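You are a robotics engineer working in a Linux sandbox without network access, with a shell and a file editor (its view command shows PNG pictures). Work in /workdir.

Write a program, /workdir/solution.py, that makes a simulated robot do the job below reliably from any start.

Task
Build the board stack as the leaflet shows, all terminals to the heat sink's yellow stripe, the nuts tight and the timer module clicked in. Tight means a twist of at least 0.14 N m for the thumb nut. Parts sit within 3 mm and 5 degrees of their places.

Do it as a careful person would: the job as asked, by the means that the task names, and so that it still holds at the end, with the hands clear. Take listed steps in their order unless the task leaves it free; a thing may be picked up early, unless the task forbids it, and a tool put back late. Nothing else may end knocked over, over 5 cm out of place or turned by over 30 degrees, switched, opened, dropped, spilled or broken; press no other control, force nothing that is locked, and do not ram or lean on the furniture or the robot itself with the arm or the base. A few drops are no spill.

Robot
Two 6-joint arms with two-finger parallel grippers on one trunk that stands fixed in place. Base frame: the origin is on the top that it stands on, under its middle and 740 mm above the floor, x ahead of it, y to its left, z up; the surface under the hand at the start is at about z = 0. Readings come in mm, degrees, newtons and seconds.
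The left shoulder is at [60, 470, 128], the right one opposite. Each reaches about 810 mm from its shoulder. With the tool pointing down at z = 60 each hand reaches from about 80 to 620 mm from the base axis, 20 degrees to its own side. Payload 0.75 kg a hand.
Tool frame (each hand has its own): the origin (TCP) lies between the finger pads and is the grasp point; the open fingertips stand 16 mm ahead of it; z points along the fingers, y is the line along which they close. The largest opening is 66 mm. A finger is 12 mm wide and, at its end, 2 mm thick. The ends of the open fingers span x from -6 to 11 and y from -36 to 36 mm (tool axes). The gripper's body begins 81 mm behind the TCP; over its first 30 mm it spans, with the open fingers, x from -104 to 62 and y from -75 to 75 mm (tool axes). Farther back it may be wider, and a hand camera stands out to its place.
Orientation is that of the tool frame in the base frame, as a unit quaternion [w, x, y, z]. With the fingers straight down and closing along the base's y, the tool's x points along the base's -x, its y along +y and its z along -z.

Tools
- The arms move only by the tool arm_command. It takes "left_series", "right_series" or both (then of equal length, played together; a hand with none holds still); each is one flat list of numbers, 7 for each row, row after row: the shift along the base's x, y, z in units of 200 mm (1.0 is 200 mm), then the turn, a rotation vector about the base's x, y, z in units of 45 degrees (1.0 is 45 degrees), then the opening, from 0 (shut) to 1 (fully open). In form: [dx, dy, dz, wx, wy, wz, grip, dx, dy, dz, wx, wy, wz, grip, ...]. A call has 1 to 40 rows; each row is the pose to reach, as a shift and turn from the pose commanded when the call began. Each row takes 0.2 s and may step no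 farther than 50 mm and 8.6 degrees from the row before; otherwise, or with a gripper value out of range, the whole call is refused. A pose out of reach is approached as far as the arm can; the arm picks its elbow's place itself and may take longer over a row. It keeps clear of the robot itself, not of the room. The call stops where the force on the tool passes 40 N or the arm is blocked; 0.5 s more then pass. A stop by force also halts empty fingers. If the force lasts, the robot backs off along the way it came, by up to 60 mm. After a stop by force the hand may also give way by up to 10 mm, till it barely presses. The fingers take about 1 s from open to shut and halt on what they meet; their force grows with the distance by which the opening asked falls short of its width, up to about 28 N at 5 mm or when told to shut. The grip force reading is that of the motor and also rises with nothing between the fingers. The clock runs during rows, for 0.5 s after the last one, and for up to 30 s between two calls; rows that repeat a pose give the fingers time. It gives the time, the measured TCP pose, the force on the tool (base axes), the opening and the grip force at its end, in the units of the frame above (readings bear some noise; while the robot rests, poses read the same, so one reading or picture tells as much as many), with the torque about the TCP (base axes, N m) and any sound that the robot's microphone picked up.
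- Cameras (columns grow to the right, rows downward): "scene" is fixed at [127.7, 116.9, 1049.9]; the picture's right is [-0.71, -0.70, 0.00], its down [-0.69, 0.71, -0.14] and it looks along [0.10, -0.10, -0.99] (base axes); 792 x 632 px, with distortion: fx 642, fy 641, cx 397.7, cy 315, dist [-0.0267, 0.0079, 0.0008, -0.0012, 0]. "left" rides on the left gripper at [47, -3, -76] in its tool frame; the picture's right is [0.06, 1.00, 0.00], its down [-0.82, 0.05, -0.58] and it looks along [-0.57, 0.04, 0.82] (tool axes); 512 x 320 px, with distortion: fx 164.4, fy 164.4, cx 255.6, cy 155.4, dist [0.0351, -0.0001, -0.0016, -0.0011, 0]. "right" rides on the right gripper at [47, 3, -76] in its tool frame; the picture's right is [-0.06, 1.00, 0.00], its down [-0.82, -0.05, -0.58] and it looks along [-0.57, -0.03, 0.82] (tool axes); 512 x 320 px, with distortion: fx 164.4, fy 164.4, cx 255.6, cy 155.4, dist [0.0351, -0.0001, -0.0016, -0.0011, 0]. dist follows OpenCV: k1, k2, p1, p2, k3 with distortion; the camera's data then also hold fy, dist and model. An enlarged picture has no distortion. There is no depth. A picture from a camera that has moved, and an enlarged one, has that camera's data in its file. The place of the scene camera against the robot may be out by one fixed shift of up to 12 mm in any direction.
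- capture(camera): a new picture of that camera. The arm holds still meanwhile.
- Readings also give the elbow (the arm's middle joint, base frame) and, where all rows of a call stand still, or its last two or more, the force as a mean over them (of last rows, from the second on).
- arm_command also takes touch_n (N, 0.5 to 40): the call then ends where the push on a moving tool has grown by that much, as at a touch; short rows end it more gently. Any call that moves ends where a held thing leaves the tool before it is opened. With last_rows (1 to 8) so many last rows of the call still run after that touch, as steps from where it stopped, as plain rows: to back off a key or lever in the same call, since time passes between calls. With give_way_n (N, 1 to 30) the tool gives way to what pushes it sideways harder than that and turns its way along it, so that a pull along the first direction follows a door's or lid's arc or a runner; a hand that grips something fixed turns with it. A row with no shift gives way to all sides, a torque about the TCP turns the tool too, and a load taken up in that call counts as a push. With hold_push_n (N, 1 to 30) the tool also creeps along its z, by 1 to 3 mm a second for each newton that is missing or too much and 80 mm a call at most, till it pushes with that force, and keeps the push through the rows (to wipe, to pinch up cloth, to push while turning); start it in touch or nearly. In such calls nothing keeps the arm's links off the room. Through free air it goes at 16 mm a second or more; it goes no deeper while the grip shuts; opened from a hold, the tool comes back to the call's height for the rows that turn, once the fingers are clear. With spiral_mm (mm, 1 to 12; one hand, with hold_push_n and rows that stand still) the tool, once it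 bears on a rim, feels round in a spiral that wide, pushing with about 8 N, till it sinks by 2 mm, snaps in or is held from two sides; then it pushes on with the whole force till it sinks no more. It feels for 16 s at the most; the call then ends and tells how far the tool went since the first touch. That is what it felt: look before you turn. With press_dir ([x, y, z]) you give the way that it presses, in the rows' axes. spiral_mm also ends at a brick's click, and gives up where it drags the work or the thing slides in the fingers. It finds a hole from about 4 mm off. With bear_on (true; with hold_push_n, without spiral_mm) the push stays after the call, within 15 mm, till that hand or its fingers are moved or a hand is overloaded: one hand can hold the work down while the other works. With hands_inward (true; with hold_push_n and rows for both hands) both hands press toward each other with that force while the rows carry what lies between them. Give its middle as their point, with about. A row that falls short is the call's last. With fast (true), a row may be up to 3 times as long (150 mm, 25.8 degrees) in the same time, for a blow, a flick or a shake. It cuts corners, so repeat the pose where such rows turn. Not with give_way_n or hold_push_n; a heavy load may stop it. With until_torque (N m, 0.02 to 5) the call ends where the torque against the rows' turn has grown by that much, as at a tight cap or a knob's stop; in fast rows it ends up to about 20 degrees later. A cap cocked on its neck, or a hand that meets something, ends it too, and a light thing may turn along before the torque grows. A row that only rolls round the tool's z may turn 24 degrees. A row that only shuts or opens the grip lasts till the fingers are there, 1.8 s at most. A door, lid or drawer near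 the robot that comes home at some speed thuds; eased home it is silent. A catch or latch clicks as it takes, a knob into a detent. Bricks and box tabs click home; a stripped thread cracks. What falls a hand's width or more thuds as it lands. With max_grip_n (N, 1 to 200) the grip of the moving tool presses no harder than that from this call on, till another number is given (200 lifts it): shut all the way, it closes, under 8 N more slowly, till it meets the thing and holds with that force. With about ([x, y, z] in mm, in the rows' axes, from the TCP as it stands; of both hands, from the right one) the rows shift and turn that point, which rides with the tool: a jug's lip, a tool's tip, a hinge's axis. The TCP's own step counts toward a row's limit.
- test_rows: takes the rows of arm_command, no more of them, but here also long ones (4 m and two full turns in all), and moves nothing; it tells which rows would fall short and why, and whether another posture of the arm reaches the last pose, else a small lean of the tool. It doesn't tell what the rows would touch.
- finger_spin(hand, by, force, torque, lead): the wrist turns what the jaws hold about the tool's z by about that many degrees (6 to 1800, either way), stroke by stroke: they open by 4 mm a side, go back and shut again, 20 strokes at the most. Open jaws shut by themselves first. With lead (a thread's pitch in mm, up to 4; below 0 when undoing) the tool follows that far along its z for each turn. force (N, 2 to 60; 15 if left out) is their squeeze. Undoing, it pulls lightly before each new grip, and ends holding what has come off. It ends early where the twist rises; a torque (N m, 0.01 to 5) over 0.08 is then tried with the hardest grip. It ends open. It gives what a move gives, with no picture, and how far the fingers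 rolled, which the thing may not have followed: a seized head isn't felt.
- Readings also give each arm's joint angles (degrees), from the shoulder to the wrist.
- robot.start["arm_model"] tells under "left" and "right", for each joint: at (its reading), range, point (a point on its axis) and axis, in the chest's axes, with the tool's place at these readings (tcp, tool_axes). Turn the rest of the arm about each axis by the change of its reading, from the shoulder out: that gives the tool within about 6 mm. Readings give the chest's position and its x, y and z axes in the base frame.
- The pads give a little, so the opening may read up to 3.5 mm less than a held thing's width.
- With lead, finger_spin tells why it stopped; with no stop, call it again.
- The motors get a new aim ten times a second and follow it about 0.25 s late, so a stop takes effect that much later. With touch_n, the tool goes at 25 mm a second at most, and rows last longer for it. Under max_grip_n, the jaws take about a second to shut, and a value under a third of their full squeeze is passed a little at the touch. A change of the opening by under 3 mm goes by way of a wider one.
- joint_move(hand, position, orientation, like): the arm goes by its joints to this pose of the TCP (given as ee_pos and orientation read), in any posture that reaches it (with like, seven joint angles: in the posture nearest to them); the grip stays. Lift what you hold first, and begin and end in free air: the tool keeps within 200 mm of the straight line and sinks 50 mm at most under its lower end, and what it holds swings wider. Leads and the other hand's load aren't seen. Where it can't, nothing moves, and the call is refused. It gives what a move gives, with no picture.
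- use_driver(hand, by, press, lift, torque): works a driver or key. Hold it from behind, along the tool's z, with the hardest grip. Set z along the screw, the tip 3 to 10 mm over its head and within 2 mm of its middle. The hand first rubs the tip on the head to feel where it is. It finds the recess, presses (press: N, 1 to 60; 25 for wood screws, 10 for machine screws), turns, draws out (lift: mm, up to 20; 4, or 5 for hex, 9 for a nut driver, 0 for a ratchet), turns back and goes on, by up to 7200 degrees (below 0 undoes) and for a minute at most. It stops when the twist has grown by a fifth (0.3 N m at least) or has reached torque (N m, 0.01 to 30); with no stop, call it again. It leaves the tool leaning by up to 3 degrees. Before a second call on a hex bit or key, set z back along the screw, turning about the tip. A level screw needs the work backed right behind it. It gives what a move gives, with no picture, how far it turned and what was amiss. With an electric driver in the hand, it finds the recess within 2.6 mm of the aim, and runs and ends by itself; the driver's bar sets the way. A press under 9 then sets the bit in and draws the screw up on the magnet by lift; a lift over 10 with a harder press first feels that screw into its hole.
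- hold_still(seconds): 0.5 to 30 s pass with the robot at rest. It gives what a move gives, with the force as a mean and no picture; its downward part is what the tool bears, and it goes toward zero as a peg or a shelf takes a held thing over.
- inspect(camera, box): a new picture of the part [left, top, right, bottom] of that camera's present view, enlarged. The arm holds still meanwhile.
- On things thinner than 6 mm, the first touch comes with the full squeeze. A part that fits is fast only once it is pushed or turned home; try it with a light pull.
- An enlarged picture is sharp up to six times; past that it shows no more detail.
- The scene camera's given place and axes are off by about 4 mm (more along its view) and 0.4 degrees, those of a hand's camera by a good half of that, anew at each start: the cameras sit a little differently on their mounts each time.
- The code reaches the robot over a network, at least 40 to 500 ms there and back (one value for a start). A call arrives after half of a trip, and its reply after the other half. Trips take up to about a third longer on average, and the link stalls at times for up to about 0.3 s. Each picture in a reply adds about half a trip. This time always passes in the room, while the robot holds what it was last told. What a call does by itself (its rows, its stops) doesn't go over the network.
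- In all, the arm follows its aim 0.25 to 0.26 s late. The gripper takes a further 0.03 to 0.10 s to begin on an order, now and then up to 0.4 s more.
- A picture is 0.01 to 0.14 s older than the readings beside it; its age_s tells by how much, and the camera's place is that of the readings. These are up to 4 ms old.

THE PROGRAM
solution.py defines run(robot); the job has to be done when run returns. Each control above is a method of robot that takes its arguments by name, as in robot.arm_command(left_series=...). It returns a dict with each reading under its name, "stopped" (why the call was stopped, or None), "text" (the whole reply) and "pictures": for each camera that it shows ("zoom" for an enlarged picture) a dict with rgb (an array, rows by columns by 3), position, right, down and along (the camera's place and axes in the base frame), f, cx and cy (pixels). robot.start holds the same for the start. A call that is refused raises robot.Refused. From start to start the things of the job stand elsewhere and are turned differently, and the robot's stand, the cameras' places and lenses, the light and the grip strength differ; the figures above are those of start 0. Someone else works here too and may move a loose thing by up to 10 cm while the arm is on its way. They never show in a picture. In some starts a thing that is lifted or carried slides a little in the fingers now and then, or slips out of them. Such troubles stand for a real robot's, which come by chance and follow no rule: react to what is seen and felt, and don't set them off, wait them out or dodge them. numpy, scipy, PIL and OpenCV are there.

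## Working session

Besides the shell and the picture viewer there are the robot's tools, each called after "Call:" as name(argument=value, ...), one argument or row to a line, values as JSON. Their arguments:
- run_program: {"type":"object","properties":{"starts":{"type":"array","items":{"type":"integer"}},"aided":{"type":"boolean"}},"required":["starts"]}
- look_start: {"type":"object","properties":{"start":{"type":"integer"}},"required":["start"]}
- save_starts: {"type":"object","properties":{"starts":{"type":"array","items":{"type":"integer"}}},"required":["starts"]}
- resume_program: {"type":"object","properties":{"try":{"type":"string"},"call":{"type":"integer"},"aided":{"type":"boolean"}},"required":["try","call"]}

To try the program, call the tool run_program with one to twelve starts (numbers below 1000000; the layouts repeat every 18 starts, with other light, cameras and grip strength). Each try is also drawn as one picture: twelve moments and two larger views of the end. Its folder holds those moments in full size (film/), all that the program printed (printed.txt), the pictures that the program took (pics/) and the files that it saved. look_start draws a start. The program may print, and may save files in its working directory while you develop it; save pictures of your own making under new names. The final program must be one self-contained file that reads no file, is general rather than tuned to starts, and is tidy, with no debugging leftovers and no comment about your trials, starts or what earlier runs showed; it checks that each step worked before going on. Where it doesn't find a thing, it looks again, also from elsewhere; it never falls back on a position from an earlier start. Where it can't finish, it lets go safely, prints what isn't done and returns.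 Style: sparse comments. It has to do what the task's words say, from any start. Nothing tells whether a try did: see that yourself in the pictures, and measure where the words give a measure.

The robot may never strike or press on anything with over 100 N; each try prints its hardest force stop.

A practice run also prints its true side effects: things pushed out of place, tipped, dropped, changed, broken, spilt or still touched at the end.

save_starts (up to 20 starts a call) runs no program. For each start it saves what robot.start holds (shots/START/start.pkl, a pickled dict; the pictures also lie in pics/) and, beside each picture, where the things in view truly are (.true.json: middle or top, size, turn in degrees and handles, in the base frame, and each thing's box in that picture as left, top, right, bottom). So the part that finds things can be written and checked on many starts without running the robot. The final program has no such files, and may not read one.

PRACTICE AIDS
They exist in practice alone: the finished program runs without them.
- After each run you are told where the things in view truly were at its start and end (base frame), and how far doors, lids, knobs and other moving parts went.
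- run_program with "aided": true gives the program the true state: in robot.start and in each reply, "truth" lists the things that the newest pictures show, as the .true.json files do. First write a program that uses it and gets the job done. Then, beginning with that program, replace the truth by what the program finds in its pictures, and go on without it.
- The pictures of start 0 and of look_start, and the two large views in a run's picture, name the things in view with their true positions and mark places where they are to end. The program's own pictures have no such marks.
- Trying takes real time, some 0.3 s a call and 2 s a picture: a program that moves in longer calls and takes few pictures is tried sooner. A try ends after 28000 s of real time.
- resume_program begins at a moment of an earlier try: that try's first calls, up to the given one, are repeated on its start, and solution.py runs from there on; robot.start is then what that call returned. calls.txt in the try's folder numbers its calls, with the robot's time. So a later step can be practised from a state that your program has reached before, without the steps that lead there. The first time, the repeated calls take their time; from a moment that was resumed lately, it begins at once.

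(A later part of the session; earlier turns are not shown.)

Call:
run_program(
  starts=[100,101,102,103,104,105,106,107,108,109,110,111],
)

```text
start 100: the program ran to its end; ended at 1239 s after 680 calls; force stops 0; side effects: none; picture: runs/036_start100/film.png
truly, at the start (base frame, mm): stacking board middle [397.0, 383.0, 19.0], turned 29.0 degrees; stacking board middle [124.0, 262.0, 17.0], turned -149.0 degrees; stacking board middle [299.0, 289.0, 23.0], turned -73.0 degrees; spacer middle [263.0, -254.0, 12.0], turned -91.0 degrees; spacer middle [263.0, -53.0, 12.0], turned -69.0 degrees; spacer middle [476.0, -313.0, 12.0], turned 74.0 degrees; spacer middle [116.0, -116.0, 12.0], turned 128.0 degrees; spacer middle [379.0, 114.0, 12.0], turned -26.0 degrees; spacer middle [386.0, 170.0, 12.0], turned 59.0 degrees; spacer middle [268.0, -393.0, 12.0], turned 149.0 degrees; spacer middle [108.0, -291.0, 12.0], turned -67.0 degrees; thumb nut middle [182.0, -129.0, 7.0], turned 86.0 degrees; thumb nut middle [453.0, -48.0, 7.0], turned -118.0 degrees; thumb nut middle [163.0, -290.0, 7.0], turned -125.0 degrees; thumb nut middle [484.0, -429.0, 7.0], turned -37.0 degrees; timer module middle [157.0, -12.0, 14.0], turned 128.0 degrees
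truly, at the end (base frame, mm): stacking board middle [358.0, -11.0, 41.0], turned -90.0 degrees; stacking board middle [358.0, -11.0, 67.0], turned -90.0 degrees; stacking board middle [357.0, -10.0, 94.0], turned -90.0 degrees; spacer middle [380.0, -73.0, 73.0], turned -77.0 degrees; spacer middle [380.0, 53.0, 73.0], turned -54.0 degrees; spacer middle [336.0, 53.0, 73.0], turned 157.0 degrees; spacer middle [336.0, 53.0, 46.0], turned -25.0 degrees; spacer middle [380.0, 53.0, 46.0], turned 16.0 degrees; spacer middle [336.0, -73.0, 46.0], turned 178.0 degrees; spacer middle [335.0, -73.0, 73.0], turned -87.0 degrees; thumb nut middle [336.0, 53.0, 94.0], turned -127.0 degrees; thumb nut middle [335.0, -73.0, 94.0], turned -151.0 degrees; thumb nut middle [379.0, -74.0, 94.0], turned -27.0 degrees; thumb nut middle [380.0, 52.0, 94.0], turned 153.0 degrees; timer module middle [369.0, -10.0, 102.0], turned -90.0 degrees; board rest middle [299.0, 289.0, 7.0], turned -73.0 degrees

start 101: the program ran to its end; ended at 1434 s after 735 calls; force stops 0; side effects: none; picture: runs/036_start101/film.png
truly, at the start (base frame, mm): stacking board middle [472.0, 370.0, 9.0], turned 165.0 degrees; stacking board middle [183.0, 230.0, 18.0], turned -22.0 degrees; stacking board middle [410.0, 183.0, 9.0], turned 17.0 degrees; spacer middle [460.0, 11.0, 12.0], turned -92.0 degrees; spacer middle [520.0, -298.0, 12.0], turned 71.0 degrees; spacer middle [486.0, -304.0, 12.0], turned -170.0 degrees; spacer middle [188.0, -218.0, 12.0], turned 152.0 degrees; spacer middle [467.0, -87.0, 12.0], turned -160.0 degrees; spacer middle [495.0, -118.0, 12.0], turned -160.0 degrees; spacer middle [163.0, -339.0, 12.0], turned -32.0 degrees; spacer middle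 [463.0, -232.0, 12.0], turned 133.0 degrees; thumb nut middle [261.0, -225.0, 7.0], turned 14.0 degrees; thumb nut middle [477.0, -24.0, 7.0], turned -164.0 degrees; thumb nut middle [192.0, -284.0, 7.0], turned -34.0 degrees; thumb nut middle [183.0, -149.0, 7.0], turned -90.0 degrees; timer module middle [427.0, -45.0, 14.0], turned -125.0 degrees
truly, at the end (base frame, mm): stacking board middle [359.0, -9.0, 41.0], turned -90.0 degrees; stacking board middle [359.0, -9.0, 67.0], turned -90.0 degrees; stacking board middle [359.0, -9.0, 94.0], turned -90.0 degrees; spacer middle [381.0, 53.0, 73.0], turned -91.0 degrees; spacer middle [337.0, -72.0, 73.0], turned 102.0 degrees; spacer middle [381.0, -72.0, 73.0], turned -140.0 degrees; spacer middle [337.0, 54.0, 46.0], turned -161.0 degrees; spacer middle [337.0, -72.0, 46.0], turned -145.0 degrees; spacer middle [337.0, 54.0, 73.0], turned -144.0 degrees; spacer middle [381.0, -72.0, 46.0], turned -30.0 degrees; thumb nut middle [381.0, 54.0, 94.0], turned -30.0 degrees; thumb nut middle [337.0, -72.0, 94.0], turned -61.0 degrees; thumb nut middle [381.0, -72.0, 94.0], turned 65.0 degrees; thumb nut middle [337.0, 54.0, 94.0], turned 61.0 degrees; timer module middle [370.0, -9.0, 102.0], turned -90.0 degrees; board rest middle [353.0, 277.0, 7.0], turned -89.0 degrees

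start 102: the program ran to its end; ended at 1192 s after 685 calls; force stops 0; side effects: none; picture: runs/036_start102/film.png
truly, at the start (base frame, mm): stacking board middle [299.0, 345.0, 19.0], turned -106.0 degrees; stacking board middle [6.0, 241.0, 16.0], turned 151.0 degrees; stacking board middle [207.0, 274.0, 23.0], turned -93.0 degrees; spacer middle [382.0, -45.0, 12.0], turned -132.0 degrees; spacer middle [352.0, 137.0, 12.0], turned -53.0 degrees; spacer middle [126.0, 30.0, 12.0], turned -12.0 degrees; spacer middle [146.0, -240.0, 12.0], turned 52.0 degrees; spacer middle [387.0, 30.0, 12.0], turned -103.0 degrees; spacer middle [278.0, -201.0, 18.0], turned -143.0 degrees; spacer middle [324.0, -237.0, 18.0], turned 3.0 degrees; spacer middle [376.0, -182.0, 12.0], turned -132.0 degrees; thumb nut middle [151.0, -171.0, 7.0], turned 40.0 degrees; thumb nut middle [12.0, -148.0, 7.0], turned 146.0 degrees; thumb nut middle [72.0, -299.0, 7.0], turned 177.0 degrees; thumb nut middle [286.0, -439.0, 7.0], turned 57.0 degrees; timer module middle [375.0, -225.0, 14.0], turned -103.0 degrees
truly, at the end (base frame, mm): stacking board middle [257.0, -11.0, 41.0], turned -90.0 degrees; stacking board middle [257.0, -10.0, 67.0], turned -90.0 degrees; stacking board middle [257.0, -10.0, 94.0], turned -90.0 degrees; spacer middle [279.0, -73.0, 73.0], turned -119.0 degrees; spacer middle [235.0, -73.0, 73.0], turned -52.0 degrees; spacer middle [236.0, 52.0, 46.0], turned -118.0 degrees; spacer middle [236.0, -73.0, 46.0], turned -127.0 degrees; spacer middle [280.0, -73.0, 46.0], turned 19.0 degrees; spacer middle [236.0, 53.0, 73.0], turned -102.0 degrees; thumb nut middle [280.0, 52.0, 94.0], turned -178.0 degrees; thumb nut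 middle [236.0, 52.0, 94.0], turned -170.0 degrees; thumb nut middle [279.0, -74.0, 94.0], turned -107.0 degrees; thumb nut middle [235.0, -74.0, 94.0], turned 106.0 degrees; timer module middle [269.0, -10.0, 102.0], turned -90.0 degrees; peg plate middle [260.0, -260.0, 7.0], turned -90.0 degrees; board rest middle [207.0, 274.0, 7.0], turned -93.0 degrees

start 103: the program ran to its end; ended at 1228 s after 631 calls; force stops 0; side effects: none; picture: runs/036_start103/film.png
truly, at the start (base frame, mm): stacking board middle [266.0, 337.0, 23.0], turned -4.0 degrees; stacking board middle [48.0, 310.0, 23.0], turned -70.0 degrees; stacking board middle [150.0, 285.0, 23.0], turned -83.0 degrees; spacer middle [227.0, -128.0, 6.0], turned 6.0 degrees; spacer middle [224.0, -300.0, 18.0], turned 75.0 degrees; spacer middle [382.0, -158.0, 12.0], turned 29.0 degrees; spacer middle [282.0, -204.0, 18.0], turned 88.0 degrees; spacer middle [285.0, 148.0, 12.0], turned 168.0 degrees; spacer middle [164.0, -114.0, 12.0], turned 71.0 degrees; spacer middle [371.0, -369.0, 12.0], turned -81.0 degrees; spacer middle [394.0, 19.0, 12.0], turned -134.0 degrees; thumb nut middle [74.0, -356.0, 7.0], turned -133.0 degrees; thumb nut middle [139.0, -78.0, 7.0], turned -84.0 degrees; thumb nut middle [59.0, -138.0, 7.0], turned -94.0 degrees; thumb nut middle [353.0, -7.0, 7.0], turned -93.0 degrees; timer module middle [444.0, -367.0, 14.0], turned 11.0 degrees
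truly, at the end (base frame, mm): stacking board middle [257.0, -11.0, 41.0], turned -90.0 degrees; stacking board middle [257.0, -11.0, 67.0], turned -90.0 degrees; stacking board middle [258.0, -10.0, 94.0], turned -90.0 degrees; spacer middle [279.0, -73.0, 46.0], turned -172.0 degrees; spacer middle [236.0, -73.0, 73.0], turned 84.0 degrees; spacer middle [235.0, 53.0, 46.0], turned 57.0 degrees; spacer middle [236.0, -73.0, 46.0], turned 94.0 degrees; spacer middle [279.0, 53.0, 46.0], turned 168.0 degrees; spacer middle [236.0, 53.0, 73.0], turned 68.0 degrees; spacer middle [279.0, -73.0, 73.0], turned -39.0 degrees; spacer middle [279.0, 53.0, 73.0], turned -148.0 degrees; thumb nut middle [280.0, -73.0, 94.0], turned -124.0 degrees; thumb nut middle [280.0, 53.0, 94.0], turned -112.0 degrees; thumb nut middle [236.0, 53.0, 94.0], turned -1.0 degrees; thumb nut middle [236.0, -73.0, 94.0], turned -128.0 degrees; timer module middle [270.0, -11.0, 102.0], turned -90.0 degrees

start 104: the program ran to its end; ended at 1176 s after 576 calls; force stops 0; side effects: none; picture: runs/036_start104/film.png
truly, at the start (base frame, mm): stacking board middle [331.0, 346.0, 21.0], turned -30.0 degrees; stacking board middle [30.0, 287.0, 18.0], turned -32.0 degrees; stacking board middle [195.0, 320.0, 23.0], turned -94.0 degrees; spacer middle [298.0, -74.0, 18.0], turned 72.0 degrees; spacer middle [108.0, -60.0, 12.0], turned 157.0 degrees; spacer middle [80.0, 28.0, 12.0], turned 142.0 degrees; spacer middle [377.0, -85.0, 12.0], turned 146.0 degrees; spacer middle [397.0, -135.0, 12.0], turned -158.0 degrees; spacer middle [138.0, -249.0, 12.0], turned 55.0 degrees; spacer middle [253.0, -126.0, 18.0], turned 62.0 degrees; spacer middle [328.0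, -111.0, 18.0], turned 48.0 degrees; thumb nut middle [260.0, 224.0, 7.0], turned -52.0 degrees; thumb nut middle [160.0, -307.0, 7.0], turned 149.0 degrees; thumb nut middle [107.0, -156.0, 7.0], turned 70.0 degrees; thumb nut middle [380.0, 1.0, 7.0], turned -21.0 degrees; timer module middle [164.0, 93.0, 14.0], turned -176.0 degrees
truly, at the end (base frame, mm): stacking board middle [259.0, 89.0, 41.0], turned -90.0 degrees; stacking board middle [258.0, 89.0, 67.0], turned -91.0 degrees; stacking board middle [258.0, 89.0, 94.0], turned -91.0 degrees; spacer middle [280.0, 153.0, 73.0], turned 85.0 degrees; spacer middle [236.0, 153.0, 46.0], turned 171.0 degrees; spacer middle [235.0, 27.0, 73.0], turned 164.0 degrees; spacer middle [279.0, 26.0, 46.0], turned -113.0 degrees; spacer middle [236.0, 153.0, 73.0], turned 76.0 degrees; spacer middle [236.0, 26.0, 46.0], turned 60.0 degrees; thumb nut middle [281.0, 152.0, 94.0], turned 45.0 degrees; thumb nut middle [280.0, 26.0, 94.0], turned -100.0 degrees; thumb nut middle [236.0, 27.0, 94.0], turned 156.0 degrees; thumb nut middle [237.0, 153.0, 94.0], turned -78.0 degrees; timer module middle [270.0, 89.0, 102.0], turned -92.0 degrees; board rest middle [195.0, 320.0, 7.0], turned -94.0 degrees; magnifying glass middle [548.0, -400.0, 9.0], turned -65.0 degrees

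start 105: the program ran to its end; ended at 1188 s after 608 calls; force stops 0; side effects: none; picture: runs/036_start105/film.png
truly, at the start (base frame, mm): stacking board middle [370.0, 250.0, 23.0], turned 62.0 degrees; stacking board middle [93.0, 301.0, 17.0], turned 10.0 degrees; stacking board middle [254.0, 234.0, 19.0], turned -118.0 degrees; spacer middle [422.0, 54.0, 12.0], turned 111.0 degrees; spacer middle [337.0, -90.0, 12.0], turned -135.0 degrees; spacer middle [425.0, -309.0, 12.0], turned 23.0 degrees; spacer middle [218.0, 42.0, 12.0], turned -169.0 degrees; spacer middle [436.0, -139.0, 12.0], turned -149.0 degrees; spacer middle [395.0, 119.0, 12.0], turned 21.0 degrees; spacer middle [428.0, -341.0, 12.0], turned -26.0 degrees; spacer middle [228.0, -56.0, 12.0], turned 149.0 degrees; thumb nut middle [476.0, -302.0, 7.0], turned 151.0 degrees; thumb nut middle [215.0, 93.0, 7.0], turned 161.0 degrees; thumb nut middle [438.0, -184.0, 7.0], turned 169.0 degrees; thumb nut middle [530.0, -183.0, 7.0], turned 41.0 degrees; timer module middle [402.0, -37.0, 14.0], turned 76.0 degrees
truly, at the end (base frame, mm): stacking board middle [307.0, 40.0, 41.0], turned -90.0 degrees; stacking board middle [308.0, 39.0, 67.0], turned -90.0 degrees; stacking board middle [308.0, 40.0, 94.0], turned -90.0 degrees; spacer middle [286.0, 102.0, 46.0], turned 96.0 degrees; spacer middle [286.0, -23.0, 46.0], turned -134.0 degrees; spacer middle [330.0, 102.0, 73.0], turned 145.0 degrees; spacer middle [286.0, -23.0, 73.0], turned 177.0 degrees; spacer middle [330.0, -23.0, 73.0], turned -136.0 degrees; spacer middle [330.0, 102.0, 46.0], turned 21.0 degrees; spacer middle [286.0, 103.0, 73.0], turned 65.0 degrees; spacer middle [330.0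, -23.0, 46.0], turned 149.0 degrees; thumb nut middle [330.0, -24.0, 94.0], turned -73.0 degrees; thumb nut middle [331.0, 102.0, 94.0], turned -76.0 degrees; thumb nut middle [287.0, 103.0, 94.0], turned -26.0 degrees; thumb nut middle [286.0, -23.0, 94.0], turned 119.0 degrees; timer module middle [319.0, 39.0, 102.0], turned -90.0 degrees

start 106: the program ran to its end; ended at 740 s after 464 calls; force stops 0; side effects: none; picture: runs/036_start106/film.png
truly, at the start (base frame, mm): stacking board middle [430.0, 363.0, 9.0], turned -53.0 degrees; stacking board middle [266.0, 388.0, 17.0], turned -28.0 degrees; stacking board middle [84.0, 235.0, 9.0], turned 73.0 degrees; spacer middle [107.0, -33.0, 12.0], turned -49.0 degrees; spacer middle [373.0, 56.0, 12.0], turned -12.0 degrees; spacer middle [374.0, -190.0, 12.0], turned -69.0 degrees; spacer middle [35.0, -102.0, 12.0], turned -24.0 degrees; spacer middle [254.0, 186.0, 12.0], turned -121.0 degrees; spacer middle [160.0, 48.0, 12.0], turned -105.0 degrees; spacer middle [332.0, -336.0, 12.0], turned -3.0 degrees; spacer middle [63.0, -195.0, 12.0], turned -24.0 degrees; thumb nut middle [223.0, -72.0, 7.0], turned -11.0 degrees; thumb nut middle [311.0, -302.0, 13.0], turned 108.0 degrees; thumb nut middle [285.0, -146.0, 13.0], turned -34.0 degrees; thumb nut middle [149.0, 1.0, 7.0], turned -4.0 degrees; timer module middle [144.0, -114.0, 14.0], turned -62.0 degrees
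truly, at the end (base frame, mm): stacking board middle [259.0, 41.0, 41.0], turned -90.0 degrees; stacking board middle [258.0, 42.0, 68.0], turned -90.0 degrees; stacking board middle [87.0, 118.0, 28.0], turned 96.0 degrees; spacer middle [236.0, 104.0, 73.0], turned -25.0 degrees; spacer middle [281.0, -22.0, 46.0], turned -65.0 degrees; spacer middle [237.0, -23.0, 73.0], turned -57.0 degrees; spacer middle [281.0, 104.0, 46.0], turned -123.0 degrees; spacer middle [280.0, 103.0, 73.0], turned -77.0 degrees; spacer middle [237.0, -22.0, 46.0], turned 42.0 degrees; spacer middle [280.0, -22.0, 73.0], turned -52.0 degrees; thumb nut middle [223.0, -72.0, 7.0], turned -11.0 degrees; thumb nut middle [311.0, -302.0, 13.0], turned 108.0 degrees; thumb nut middle [285.0, -146.0, 13.0], turned -34.0 degrees; thumb nut middle [149.0, 1.0, 7.0], turned -4.0 degrees; timer module middle [144.0, -114.0, 14.0], turned -62.0 degrees; board rest middle [268.0, 300.0, 7.0], turned -90.0 degrees
Stopped, as no blue board was found. Not done: blue board, thumb nut, thumb nut, thumb nut, thumb nut, timer module.

start 107: the program ran to its end; ended at 1258 s after 607 calls; force stops 0; side effects: none; picture: runs/036_start107/film.png
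truly, at the start (base frame, mm): stacking board middle [466.0, 304.0, 12.0], turned -157.0 degrees; stacking board middle [192.0, 342.0, 20.0], turned 99.0 degrees; stacking board middle [441.0, 118.0, 9.0], turned -4.0 degrees; spacer middle [257.0, -71.0, 12.0], turned 56.0 degrees; spacer middle [269.0, 75.0, 12.0], turned -7.0 degrees; spacer middle [438.0, -133.0, 12.0], turned -8.0 degrees; spacer middle [161.0, -331.0, 12.0], turned -128.0 degrees; spacer middle [273.0, -126.0, 12.0], turned -23.0 degrees; spacer middle [562.0, -327.0, 12.0], turned 40.0 degrees; spacer middle [210.0, -151.0, 12.0], turned 82.0 degrees; spacer middle [276.0, -312.0, 6.0], turned 90.0 degrees; thumb nut middle [65.0, -154.0, 7.0], turned 17.0 degrees; thumb nut middle [235.0, -21.0, 7.0], turned 34.0 degrees; thumb nut middle [342.0, -339.0, 13.0], turned -149.0 degrees; thumb nut middle [493.0, -88.0, 7.0], turned -123.0 degrees; timer module middle [146.0, -182.0, 14.0], turned 116.0 degrees
truly, at the end (base frame, mm): stacking board middle [358.0, -10.0, 41.0], turned -90.0 degrees; stacking board middle [358.0, -9.0, 67.0], turned -90.0 degrees; stacking board middle [358.0, -9.0, 94.0], turned -90.0 degrees; spacer middle [336.0, 54.0, 46.0], turned 71.0 degrees; spacer middle [380.0, 53.0, 46.0], turned -36.0 degrees; spacer middle [380.0, -72.0, 73.0], turned 6.0 degrees; spacer middle [336.0, 54.0, 73.0], turned 41.0 degrees; spacer middle [380.0, -72.0, 46.0], turned -22.0 degrees; spacer middle [336.0, -72.0, 73.0], turned 77.0 degrees; spacer middle [337.0, -72.0, 46.0], turned -98.0 degrees; thumb nut middle [381.0, -72.0, 94.0], turned 88.0 degrees; thumb nut middle [381.0, 54.0, 94.0], turned 156.0 degrees; thumb nut middle [337.0, 54.0, 94.0], turned 39.0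 degrees; thumb nut middle [337.0, -72.0, 94.0], turned -152.0 degrees; timer module middle [370.0, -9.0, 102.0], turned -91.0 degrees; board rest middle [307.0, 277.0, 7.0], turned -86.0 degrees

start 108: the program ran to its end; ended at 1219 s after 637 calls; force stops 0; side effects: none; picture: runs/036_start108/film.png
truly, at the start (base frame, mm): stacking board middle [469.0, 210.0, 9.0], turned 67.0 degrees; stacking board middle [200.0, 294.0, 18.0], turned -139.0 degrees; stacking board middle [340.0, 395.0, 23.0], turned -82.0 degrees; spacer middle [476.0, 83.0, 12.0], turned 100.0 degrees; spacer middle [402.0, -106.0, 18.0], turned -164.0 degrees; spacer middle [448.0, -39.0, 12.0], turned 73.0 degrees; spacer middle [412.0, -40.0, 12.0], turned -56.0 degrees; spacer middle [235.0, 135.0, 12.0], turned -120.0 degrees; spacer middle [297.0, -331.0, 12.0], turned 4.0 degrees; spacer middle [480.0, -119.0, 12.0], turned -28.0 degrees; spacer middle [465.0, 37.0, 12.0], turned -177.0 degrees; thumb nut middle [260.0, -68.0, 7.0], turned 131.0 degrees; thumb nut middle [223.0, -265.0, 7.0], turned 155.0 degrees; thumb nut middle [319.0, -278.0, 7.0], turned -76.0 degrees; thumb nut middle [256.0, 87.0, 7.0], turned 101.0 degrees; timer module middle [255.0, 181.0, 14.0], turned 4.0 degrees
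truly, at the end (base frame, mm): stacking board middle [358.0, 90.0, 41.0], turned -90.0 degrees; stacking board middle [359.0, 90.0, 67.0], turned -90.0 degrees; stacking board middle [358.0, 91.0, 94.0], turned -91.0 degrees; spacer middle [336.0, 153.0, 46.0], turned 102.0 degrees; spacer middle [335.0, 28.0, 46.0], turned -145.0 degrees; spacer middle [336.0, 28.0, 73.0], turned 84.0 degrees; spacer middle [337.0, 153.0, 73.0], turned -58.0 degrees; spacer middle [380.0, 153.0, 46.0], turned -105.0 degrees; spacer middle [379.0, 28.0, 46.0], turned 20.0 degrees; spacer middle [380.0, 27.0, 73.0], turned -11.0 degrees; thumb nut middle [337.0, 153.0, 94.0], turned 107.0 degrees; thumb nut middle [336.0, 27.0, 94.0], turned -57.0 degrees; thumb nut middle [380.0, 27.0, 94.0], turned 99.0 degrees; thumb nut middle [381.0, 153.0, 94.0], turned -134.0 degrees; timer module middle [370.0, 91.0, 102.0], turned -91.0 degrees; board rest middle [340.0, 395.0, 7.0], turned -82.0 degrees

start 109: the program ran to its end; ended at 1181 s after 613 calls; force stops 0; side effects: none; picture: runs/036_start109/film.png
truly, at the start (base frame, mm): stacking board middle [345.0, 257.0, 21.0], turned -178.0 degrees; stacking board middle [76.0, 220.0, 17.0], turned -79.0 degrees; stacking board middle [205.0, 266.0, 23.0], turned -74.0 degrees; spacer middle [385.0, 94.0, 12.0], turned 170.0 degrees; spacer middle [375.0, -271.0, 12.0], turned -124.0 degrees; spacer middle [300.0, -172.0, 18.0], turned -144.0 degrees; spacer middle [84.0, -272.0, 12.0], turned 125.0 degrees; spacer middle [386.0, -20.0, 12.0], turned -61.0 degrees; spacer middle [348.0, -115.0, 12.0], turned 159.0 degrees; spacer middle [80.0, -20.0, 12.0], turned -71.0 degrees; spacer middle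 [420.0, -209.0, 12.0], turned -56.0 degrees; thumb nut middle [115.0, -223.0, 7.0], turned 24.0 degrees; thumb nut middle [340.0, -41.0, 7.0], turned -38.0 degrees; thumb nut middle [399.0, -152.0, 7.0], turned 44.0 degrees; thumb nut middle [384.0, -90.0, 7.0], turned 118.0 degrees; timer module middle [141.0, 34.0, 14.0], turned -162.0 degrees
truly, at the end (base frame, mm): stacking board middle [258.0, 39.0, 41.0], turned -90.0 degrees; stacking board middle [258.0, 39.0, 67.0], turned -90.0 degrees; stacking board middle [257.0, 40.0, 94.0], turned -90.0 degrees; spacer middle [279.0, 102.0, 73.0], turned 131.0 degrees; spacer middle [279.0, -24.0, 46.0], turned -97.0 degrees; spacer middle [236.0, 102.0, 46.0], turned -119.0 degrees; spacer middle [236.0, -23.0, 46.0], turned 108.0 degrees; spacer middle [235.0, 103.0, 73.0], turned -97.0 degrees; spacer middle [279.0, -23.0, 73.0], turned -171.0 degrees; spacer middle [235.0, -23.0, 73.0], turned -27.0 degrees; thumb nut middle [279.0, -24.0, 94.0], turned 123.0 degrees; thumb nut middle [280.0, 102.0, 94.0], turned -82.0 degrees; thumb nut middle [236.0, 103.0, 94.0], turned -153.0 degrees; thumb nut middle [235.0, -23.0, 94.0], turned -124.0 degrees; timer module middle [269.0, 39.0, 102.0], turned -90.0 degrees; peg plate middle [261.0, -210.0, 7.0], turned -90.0 degrees

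start 110: the program ran to its end; ended at 1233 s after 610 calls; force stops 0; side effects: none; picture: runs/036_start110/film.png
truly, at the start (base frame, mm): stacking board middle [140.0, 253.0, 18.0], turned 15.0 degrees; stacking board middle [172.0, 89.0, 9.0], turned -179.0 degrees; stacking board middle [325.0, 349.0, 18.0], turned -37.0 degrees; spacer middle [447.0, -83.0, 12.0], turned 163.0 degrees; spacer middle [216.0, -215.0, 12.0], turned -119.0 degrees; spacer middle [258.0, -234.0, 12.0], turned 130.0 degrees; spacer middle [422.0, -225.0, 18.0], turned 23.0 degrees; spacer middle [242.0, -165.0, 12.0], turned -156.0 degrees; spacer middle [456.0, -379.0, 6.0], turned -11.0 degrees; spacer middle [500.0, -244.0, 6.0], turned 86.0 degrees; spacer middle [446.0, -24.0, 12.0], turned -158.0 degrees; thumb nut middle [444.0, 15.0, 7.0], turned -139.0 degrees; thumb nut middle [344.0, 132.0, 7.0], turned 75.0 degrees; thumb nut middle [308.0, -420.0, 7.0], turned -3.0 degrees; thumb nut middle [270.0, -73.0, 7.0], turned 61.0 degrees; timer module middle [116.0, -220.0, 14.0], turned -11.0 degrees
truly, at the end (base frame, mm): stacking board middle [358.0, -11.0, 41.0], turned -90.0 degrees; stacking board middle [358.0, -10.0, 67.0], turned -90.0 degrees; stacking board middle [358.0, -10.0, 94.0], turned -90.0 degrees; spacer middle [380.0, 52.0, 73.0], turned -168.0 degrees; spacer middle [380.0, -73.0, 46.0], turned 127.0 degrees; spacer middle [336.0, 53.0, 46.0], turned 37.0 degrees; spacer middle [336.0, -73.0, 46.0], turned -170.0 degrees; spacer middle [380.0, 52.0, 46.0], turned -23.0 degrees; spacer middle [335.0, -73.0, 73.0], turned -156.0 degrees; thumb nut middle [336.0, -73.0, 94.0], turned -96.0 degrees; thumb nut middle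 [380.0, 52.0, 94.0], turned 179.0 degrees; thumb nut middle [336.0, 53.0, 94.0], turned -175.0 degrees; thumb nut middle [380.0, -74.0, 94.0], turned 164.0 degrees; timer module middle [370.0, -10.0, 102.0], turned -90.0 degrees; board rest middle [288.0, 258.0, 7.0], turned -82.0 degrees; peg plate middle [412.0, -267.0, 7.0], turned -95.0 degrees

start 111: the program ran to its end; ended at 1130 s after 613 calls; force stops 0; side effects: none; picture: runs/036_start111/film.png
truly, at the start (base frame, mm): stacking board middle [242.0, 297.0, 21.0], turned -161.0 degrees; stacking board middle [21.0, 256.0, 18.0], turned 169.0 degrees; stacking board middle [35.0, 126.0, 9.0], turned -9.0 degrees; spacer middle [106.0, 45.0, 12.0], turned -77.0 degrees; spacer middle [272.0, -306.0, 18.0], turned -128.0 degrees; spacer middle [-75.0, -162.0, 12.0], turned -9.0 degrees; spacer middle [330.0, -408.0, 12.0], turned 95.0 degrees; spacer middle [472.0, -217.0, 12.0], turned -177.0 degrees; spacer middle [319.0, -47.0, 12.0], turned -15.0 degrees; spacer middle [420.0, -284.0, 12.0], turned 180.0 degrees; spacer middle [371.0, -324.0, 12.0], turned -176.0 degrees; thumb nut middle [17.0, -201.0, 7.0], turned -57.0 degrees; thumb nut middle [345.0, -164.0, 7.0], turned -106.0 degrees; thumb nut middle [234.0, -153.0, 7.0], turned 92.0 degrees; thumb nut middle [131.0, -128.0, 7.0], turned -123.0 degrees; timer module middle [313.0, 16.0, 14.0], turned 121.0 degrees
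truly, at the end (base frame, mm): stacking board middle [208.0, -11.0, 41.0], turned -90.0 degrees; stacking board middle [208.0, -10.0, 67.0], turned -90.0 degrees; stacking board middle [207.0, -10.0, 94.0], turned -90.0 degrees; spacer middle [229.0, -72.0, 73.0], turned -131.0 degrees; spacer middle [186.0, -72.0, 46.0], turned 134.0 degrees; spacer middle [186.0, -72.0, 73.0], turned -134.0 degrees; spacer middle [186.0, 53.0, 73.0], turned 23.0 degrees; spacer middle [186.0, 53.0, 46.0], turned -133.0 degrees; spacer middle [229.0, -73.0, 46.0], turned -131.0 degrees; thumb nut middle [229.0, -73.0, 94.0], turned 11.0 degrees; thumb nut middle [185.0, -73.0, 94.0], turned -5.0 degrees; thumb nut middle [230.0, 53.0, 94.0], turned -153.0 degrees; thumb nut middle [186.0, 53.0, 94.0], turned -16.0 degrees; timer module middle [219.0, -10.0, 102.0], turned -90.0 degrees; peg plate middle [203.0, -287.0, 7.0], turned -100.0 degrees; notebook middle [468.0, 470.0, 7.0], turned -96.0 degrees
```

View /workdir/runs/036_start106/film.png

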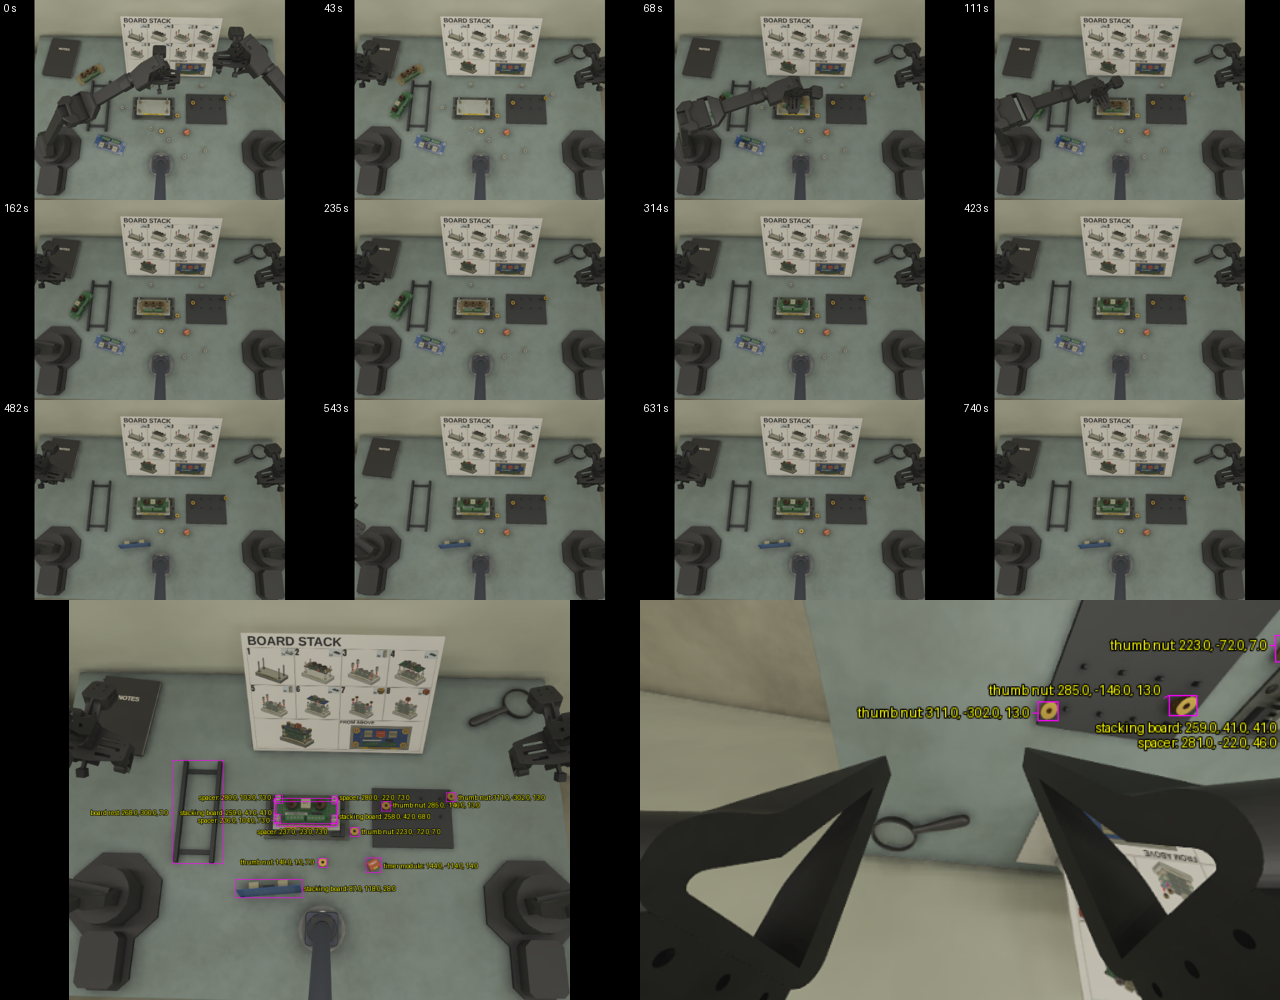

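```bash
cd /workdir && ls runs/036_start106 && ls runs/036_start106/pics | tail -150 | tr '\n' ' ' && head -5 runs/036_start106/calls.txt && grep -n -i "left tool\|thud\|stop" runs/036_start1*/calls.txt | head -30
```

```text
calls.txt
film
film.png
pics
printed.txt
solution.py
348_zoom.json 348_zoom.png 350_zoom.json 350_zoom.png 353_zoom.json 353_zoom.png 355_zoom.json 355_zoom.png 357_scene.json 357_scene.png 359_zoom.json 359_zoom.png 361_zoom.json 361_zoom.png 363_zoom.json 363_zoom.png 365_zoom.json 365_zoom.png 367_zoom.json 367_zoom.png 369_zoom.json 369_zoom.png 371_zoom.json 371_zoom.png 373_zoom.json 373_zoom.png 375_zoom.json 375_zoom.png 378_zoom.json 378_zoom.png 380_zoom.json 380_zoom.png 382_zoom.json 382_zoom.png 384_zoom.json 384_zoom.png 386_zoom.json 386_zoom.png 390_zoom.json 390_zoom.png 392_zoom.json 392_zoom.png 394_zoom.json 394_zoom.png 396_zoom.json 396_zoom.png 399_zoom.json 399_zoom.png 401_zoom.json 401_zoom.png 403_zoom.json 403_zoom.png 406_zoom.json 406_zoom.png 408_zoom.json 408_zoom.png 410_zoom.json 410_zoom.png 412_zoom.json 412_zoom.png 414_zoom.json 414_zoom.png 416_zoom.json 416_zoom.png 418_zoom.json 418_zoom.png 420_zoom.json 420_zoom.png 423_zoom.json 423_zoom.png 426_zoom.json 426_zoom.png 428_zoom.json 428_zoom.png 430_zoom.json 430_zoom.png 432_zoom.json 432_zoom.png 434_zoom.json 434_zoom.png 436_zoom.json 436_zoom.png 438_scene.json 438_scene.png 440_zoom.json 440_zoom.png 442_zoom.json 442_zoom.png 444_zoom.json 444_zoom.png 446_zoom.json 446_zoom.png 448_zoom.json 448_zoom.png 450_zoom.json 450_zoom.png 452_zoom.json 452_zoom.png 454_zoom.json 454_zoom.png 456_zoom.json 456_zoom.png 458_zoom.json 458_zoom.png 460_zoom.json 460_zoom.png 462_zoom.json 462_zoom.png 464_zoom.json 464_zoom.png 467_zoom.json 467_zoom.png 469_zoom.json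 469_zoom.png 471_zoom.json 471_zoom.png 473_zoom.json 473_zoom.png 476_zoom.json 476_zoom.png 478_zoom.json 478_zoom.png 480_zoom.json 480_zoom.png 482_zoom.json 482_zoom.png 484_zoom.json 484_zoom.png 487_zoom.json 487_zoom.png 490_zoom.json 490_zoom.png 492_zoom.json 492_zoom.png 494_zoom.json 494_zoom.png 496_zoom.json 496_zoom.png 499_zoom.json 499_zoom.png 501_zoom.json 501_zoom.png 503_zoom.json 503_zoom.png 505_zoom.json 505_zoom.png 507_zoom.json 507_zoom.png 509_zoom.json 509_zoom.png 1 1.5 s inspect
2 3.6 s arm_command
3 5.2 s arm_command
4 6.4 s hold_still
5 6.6 s inspect
```

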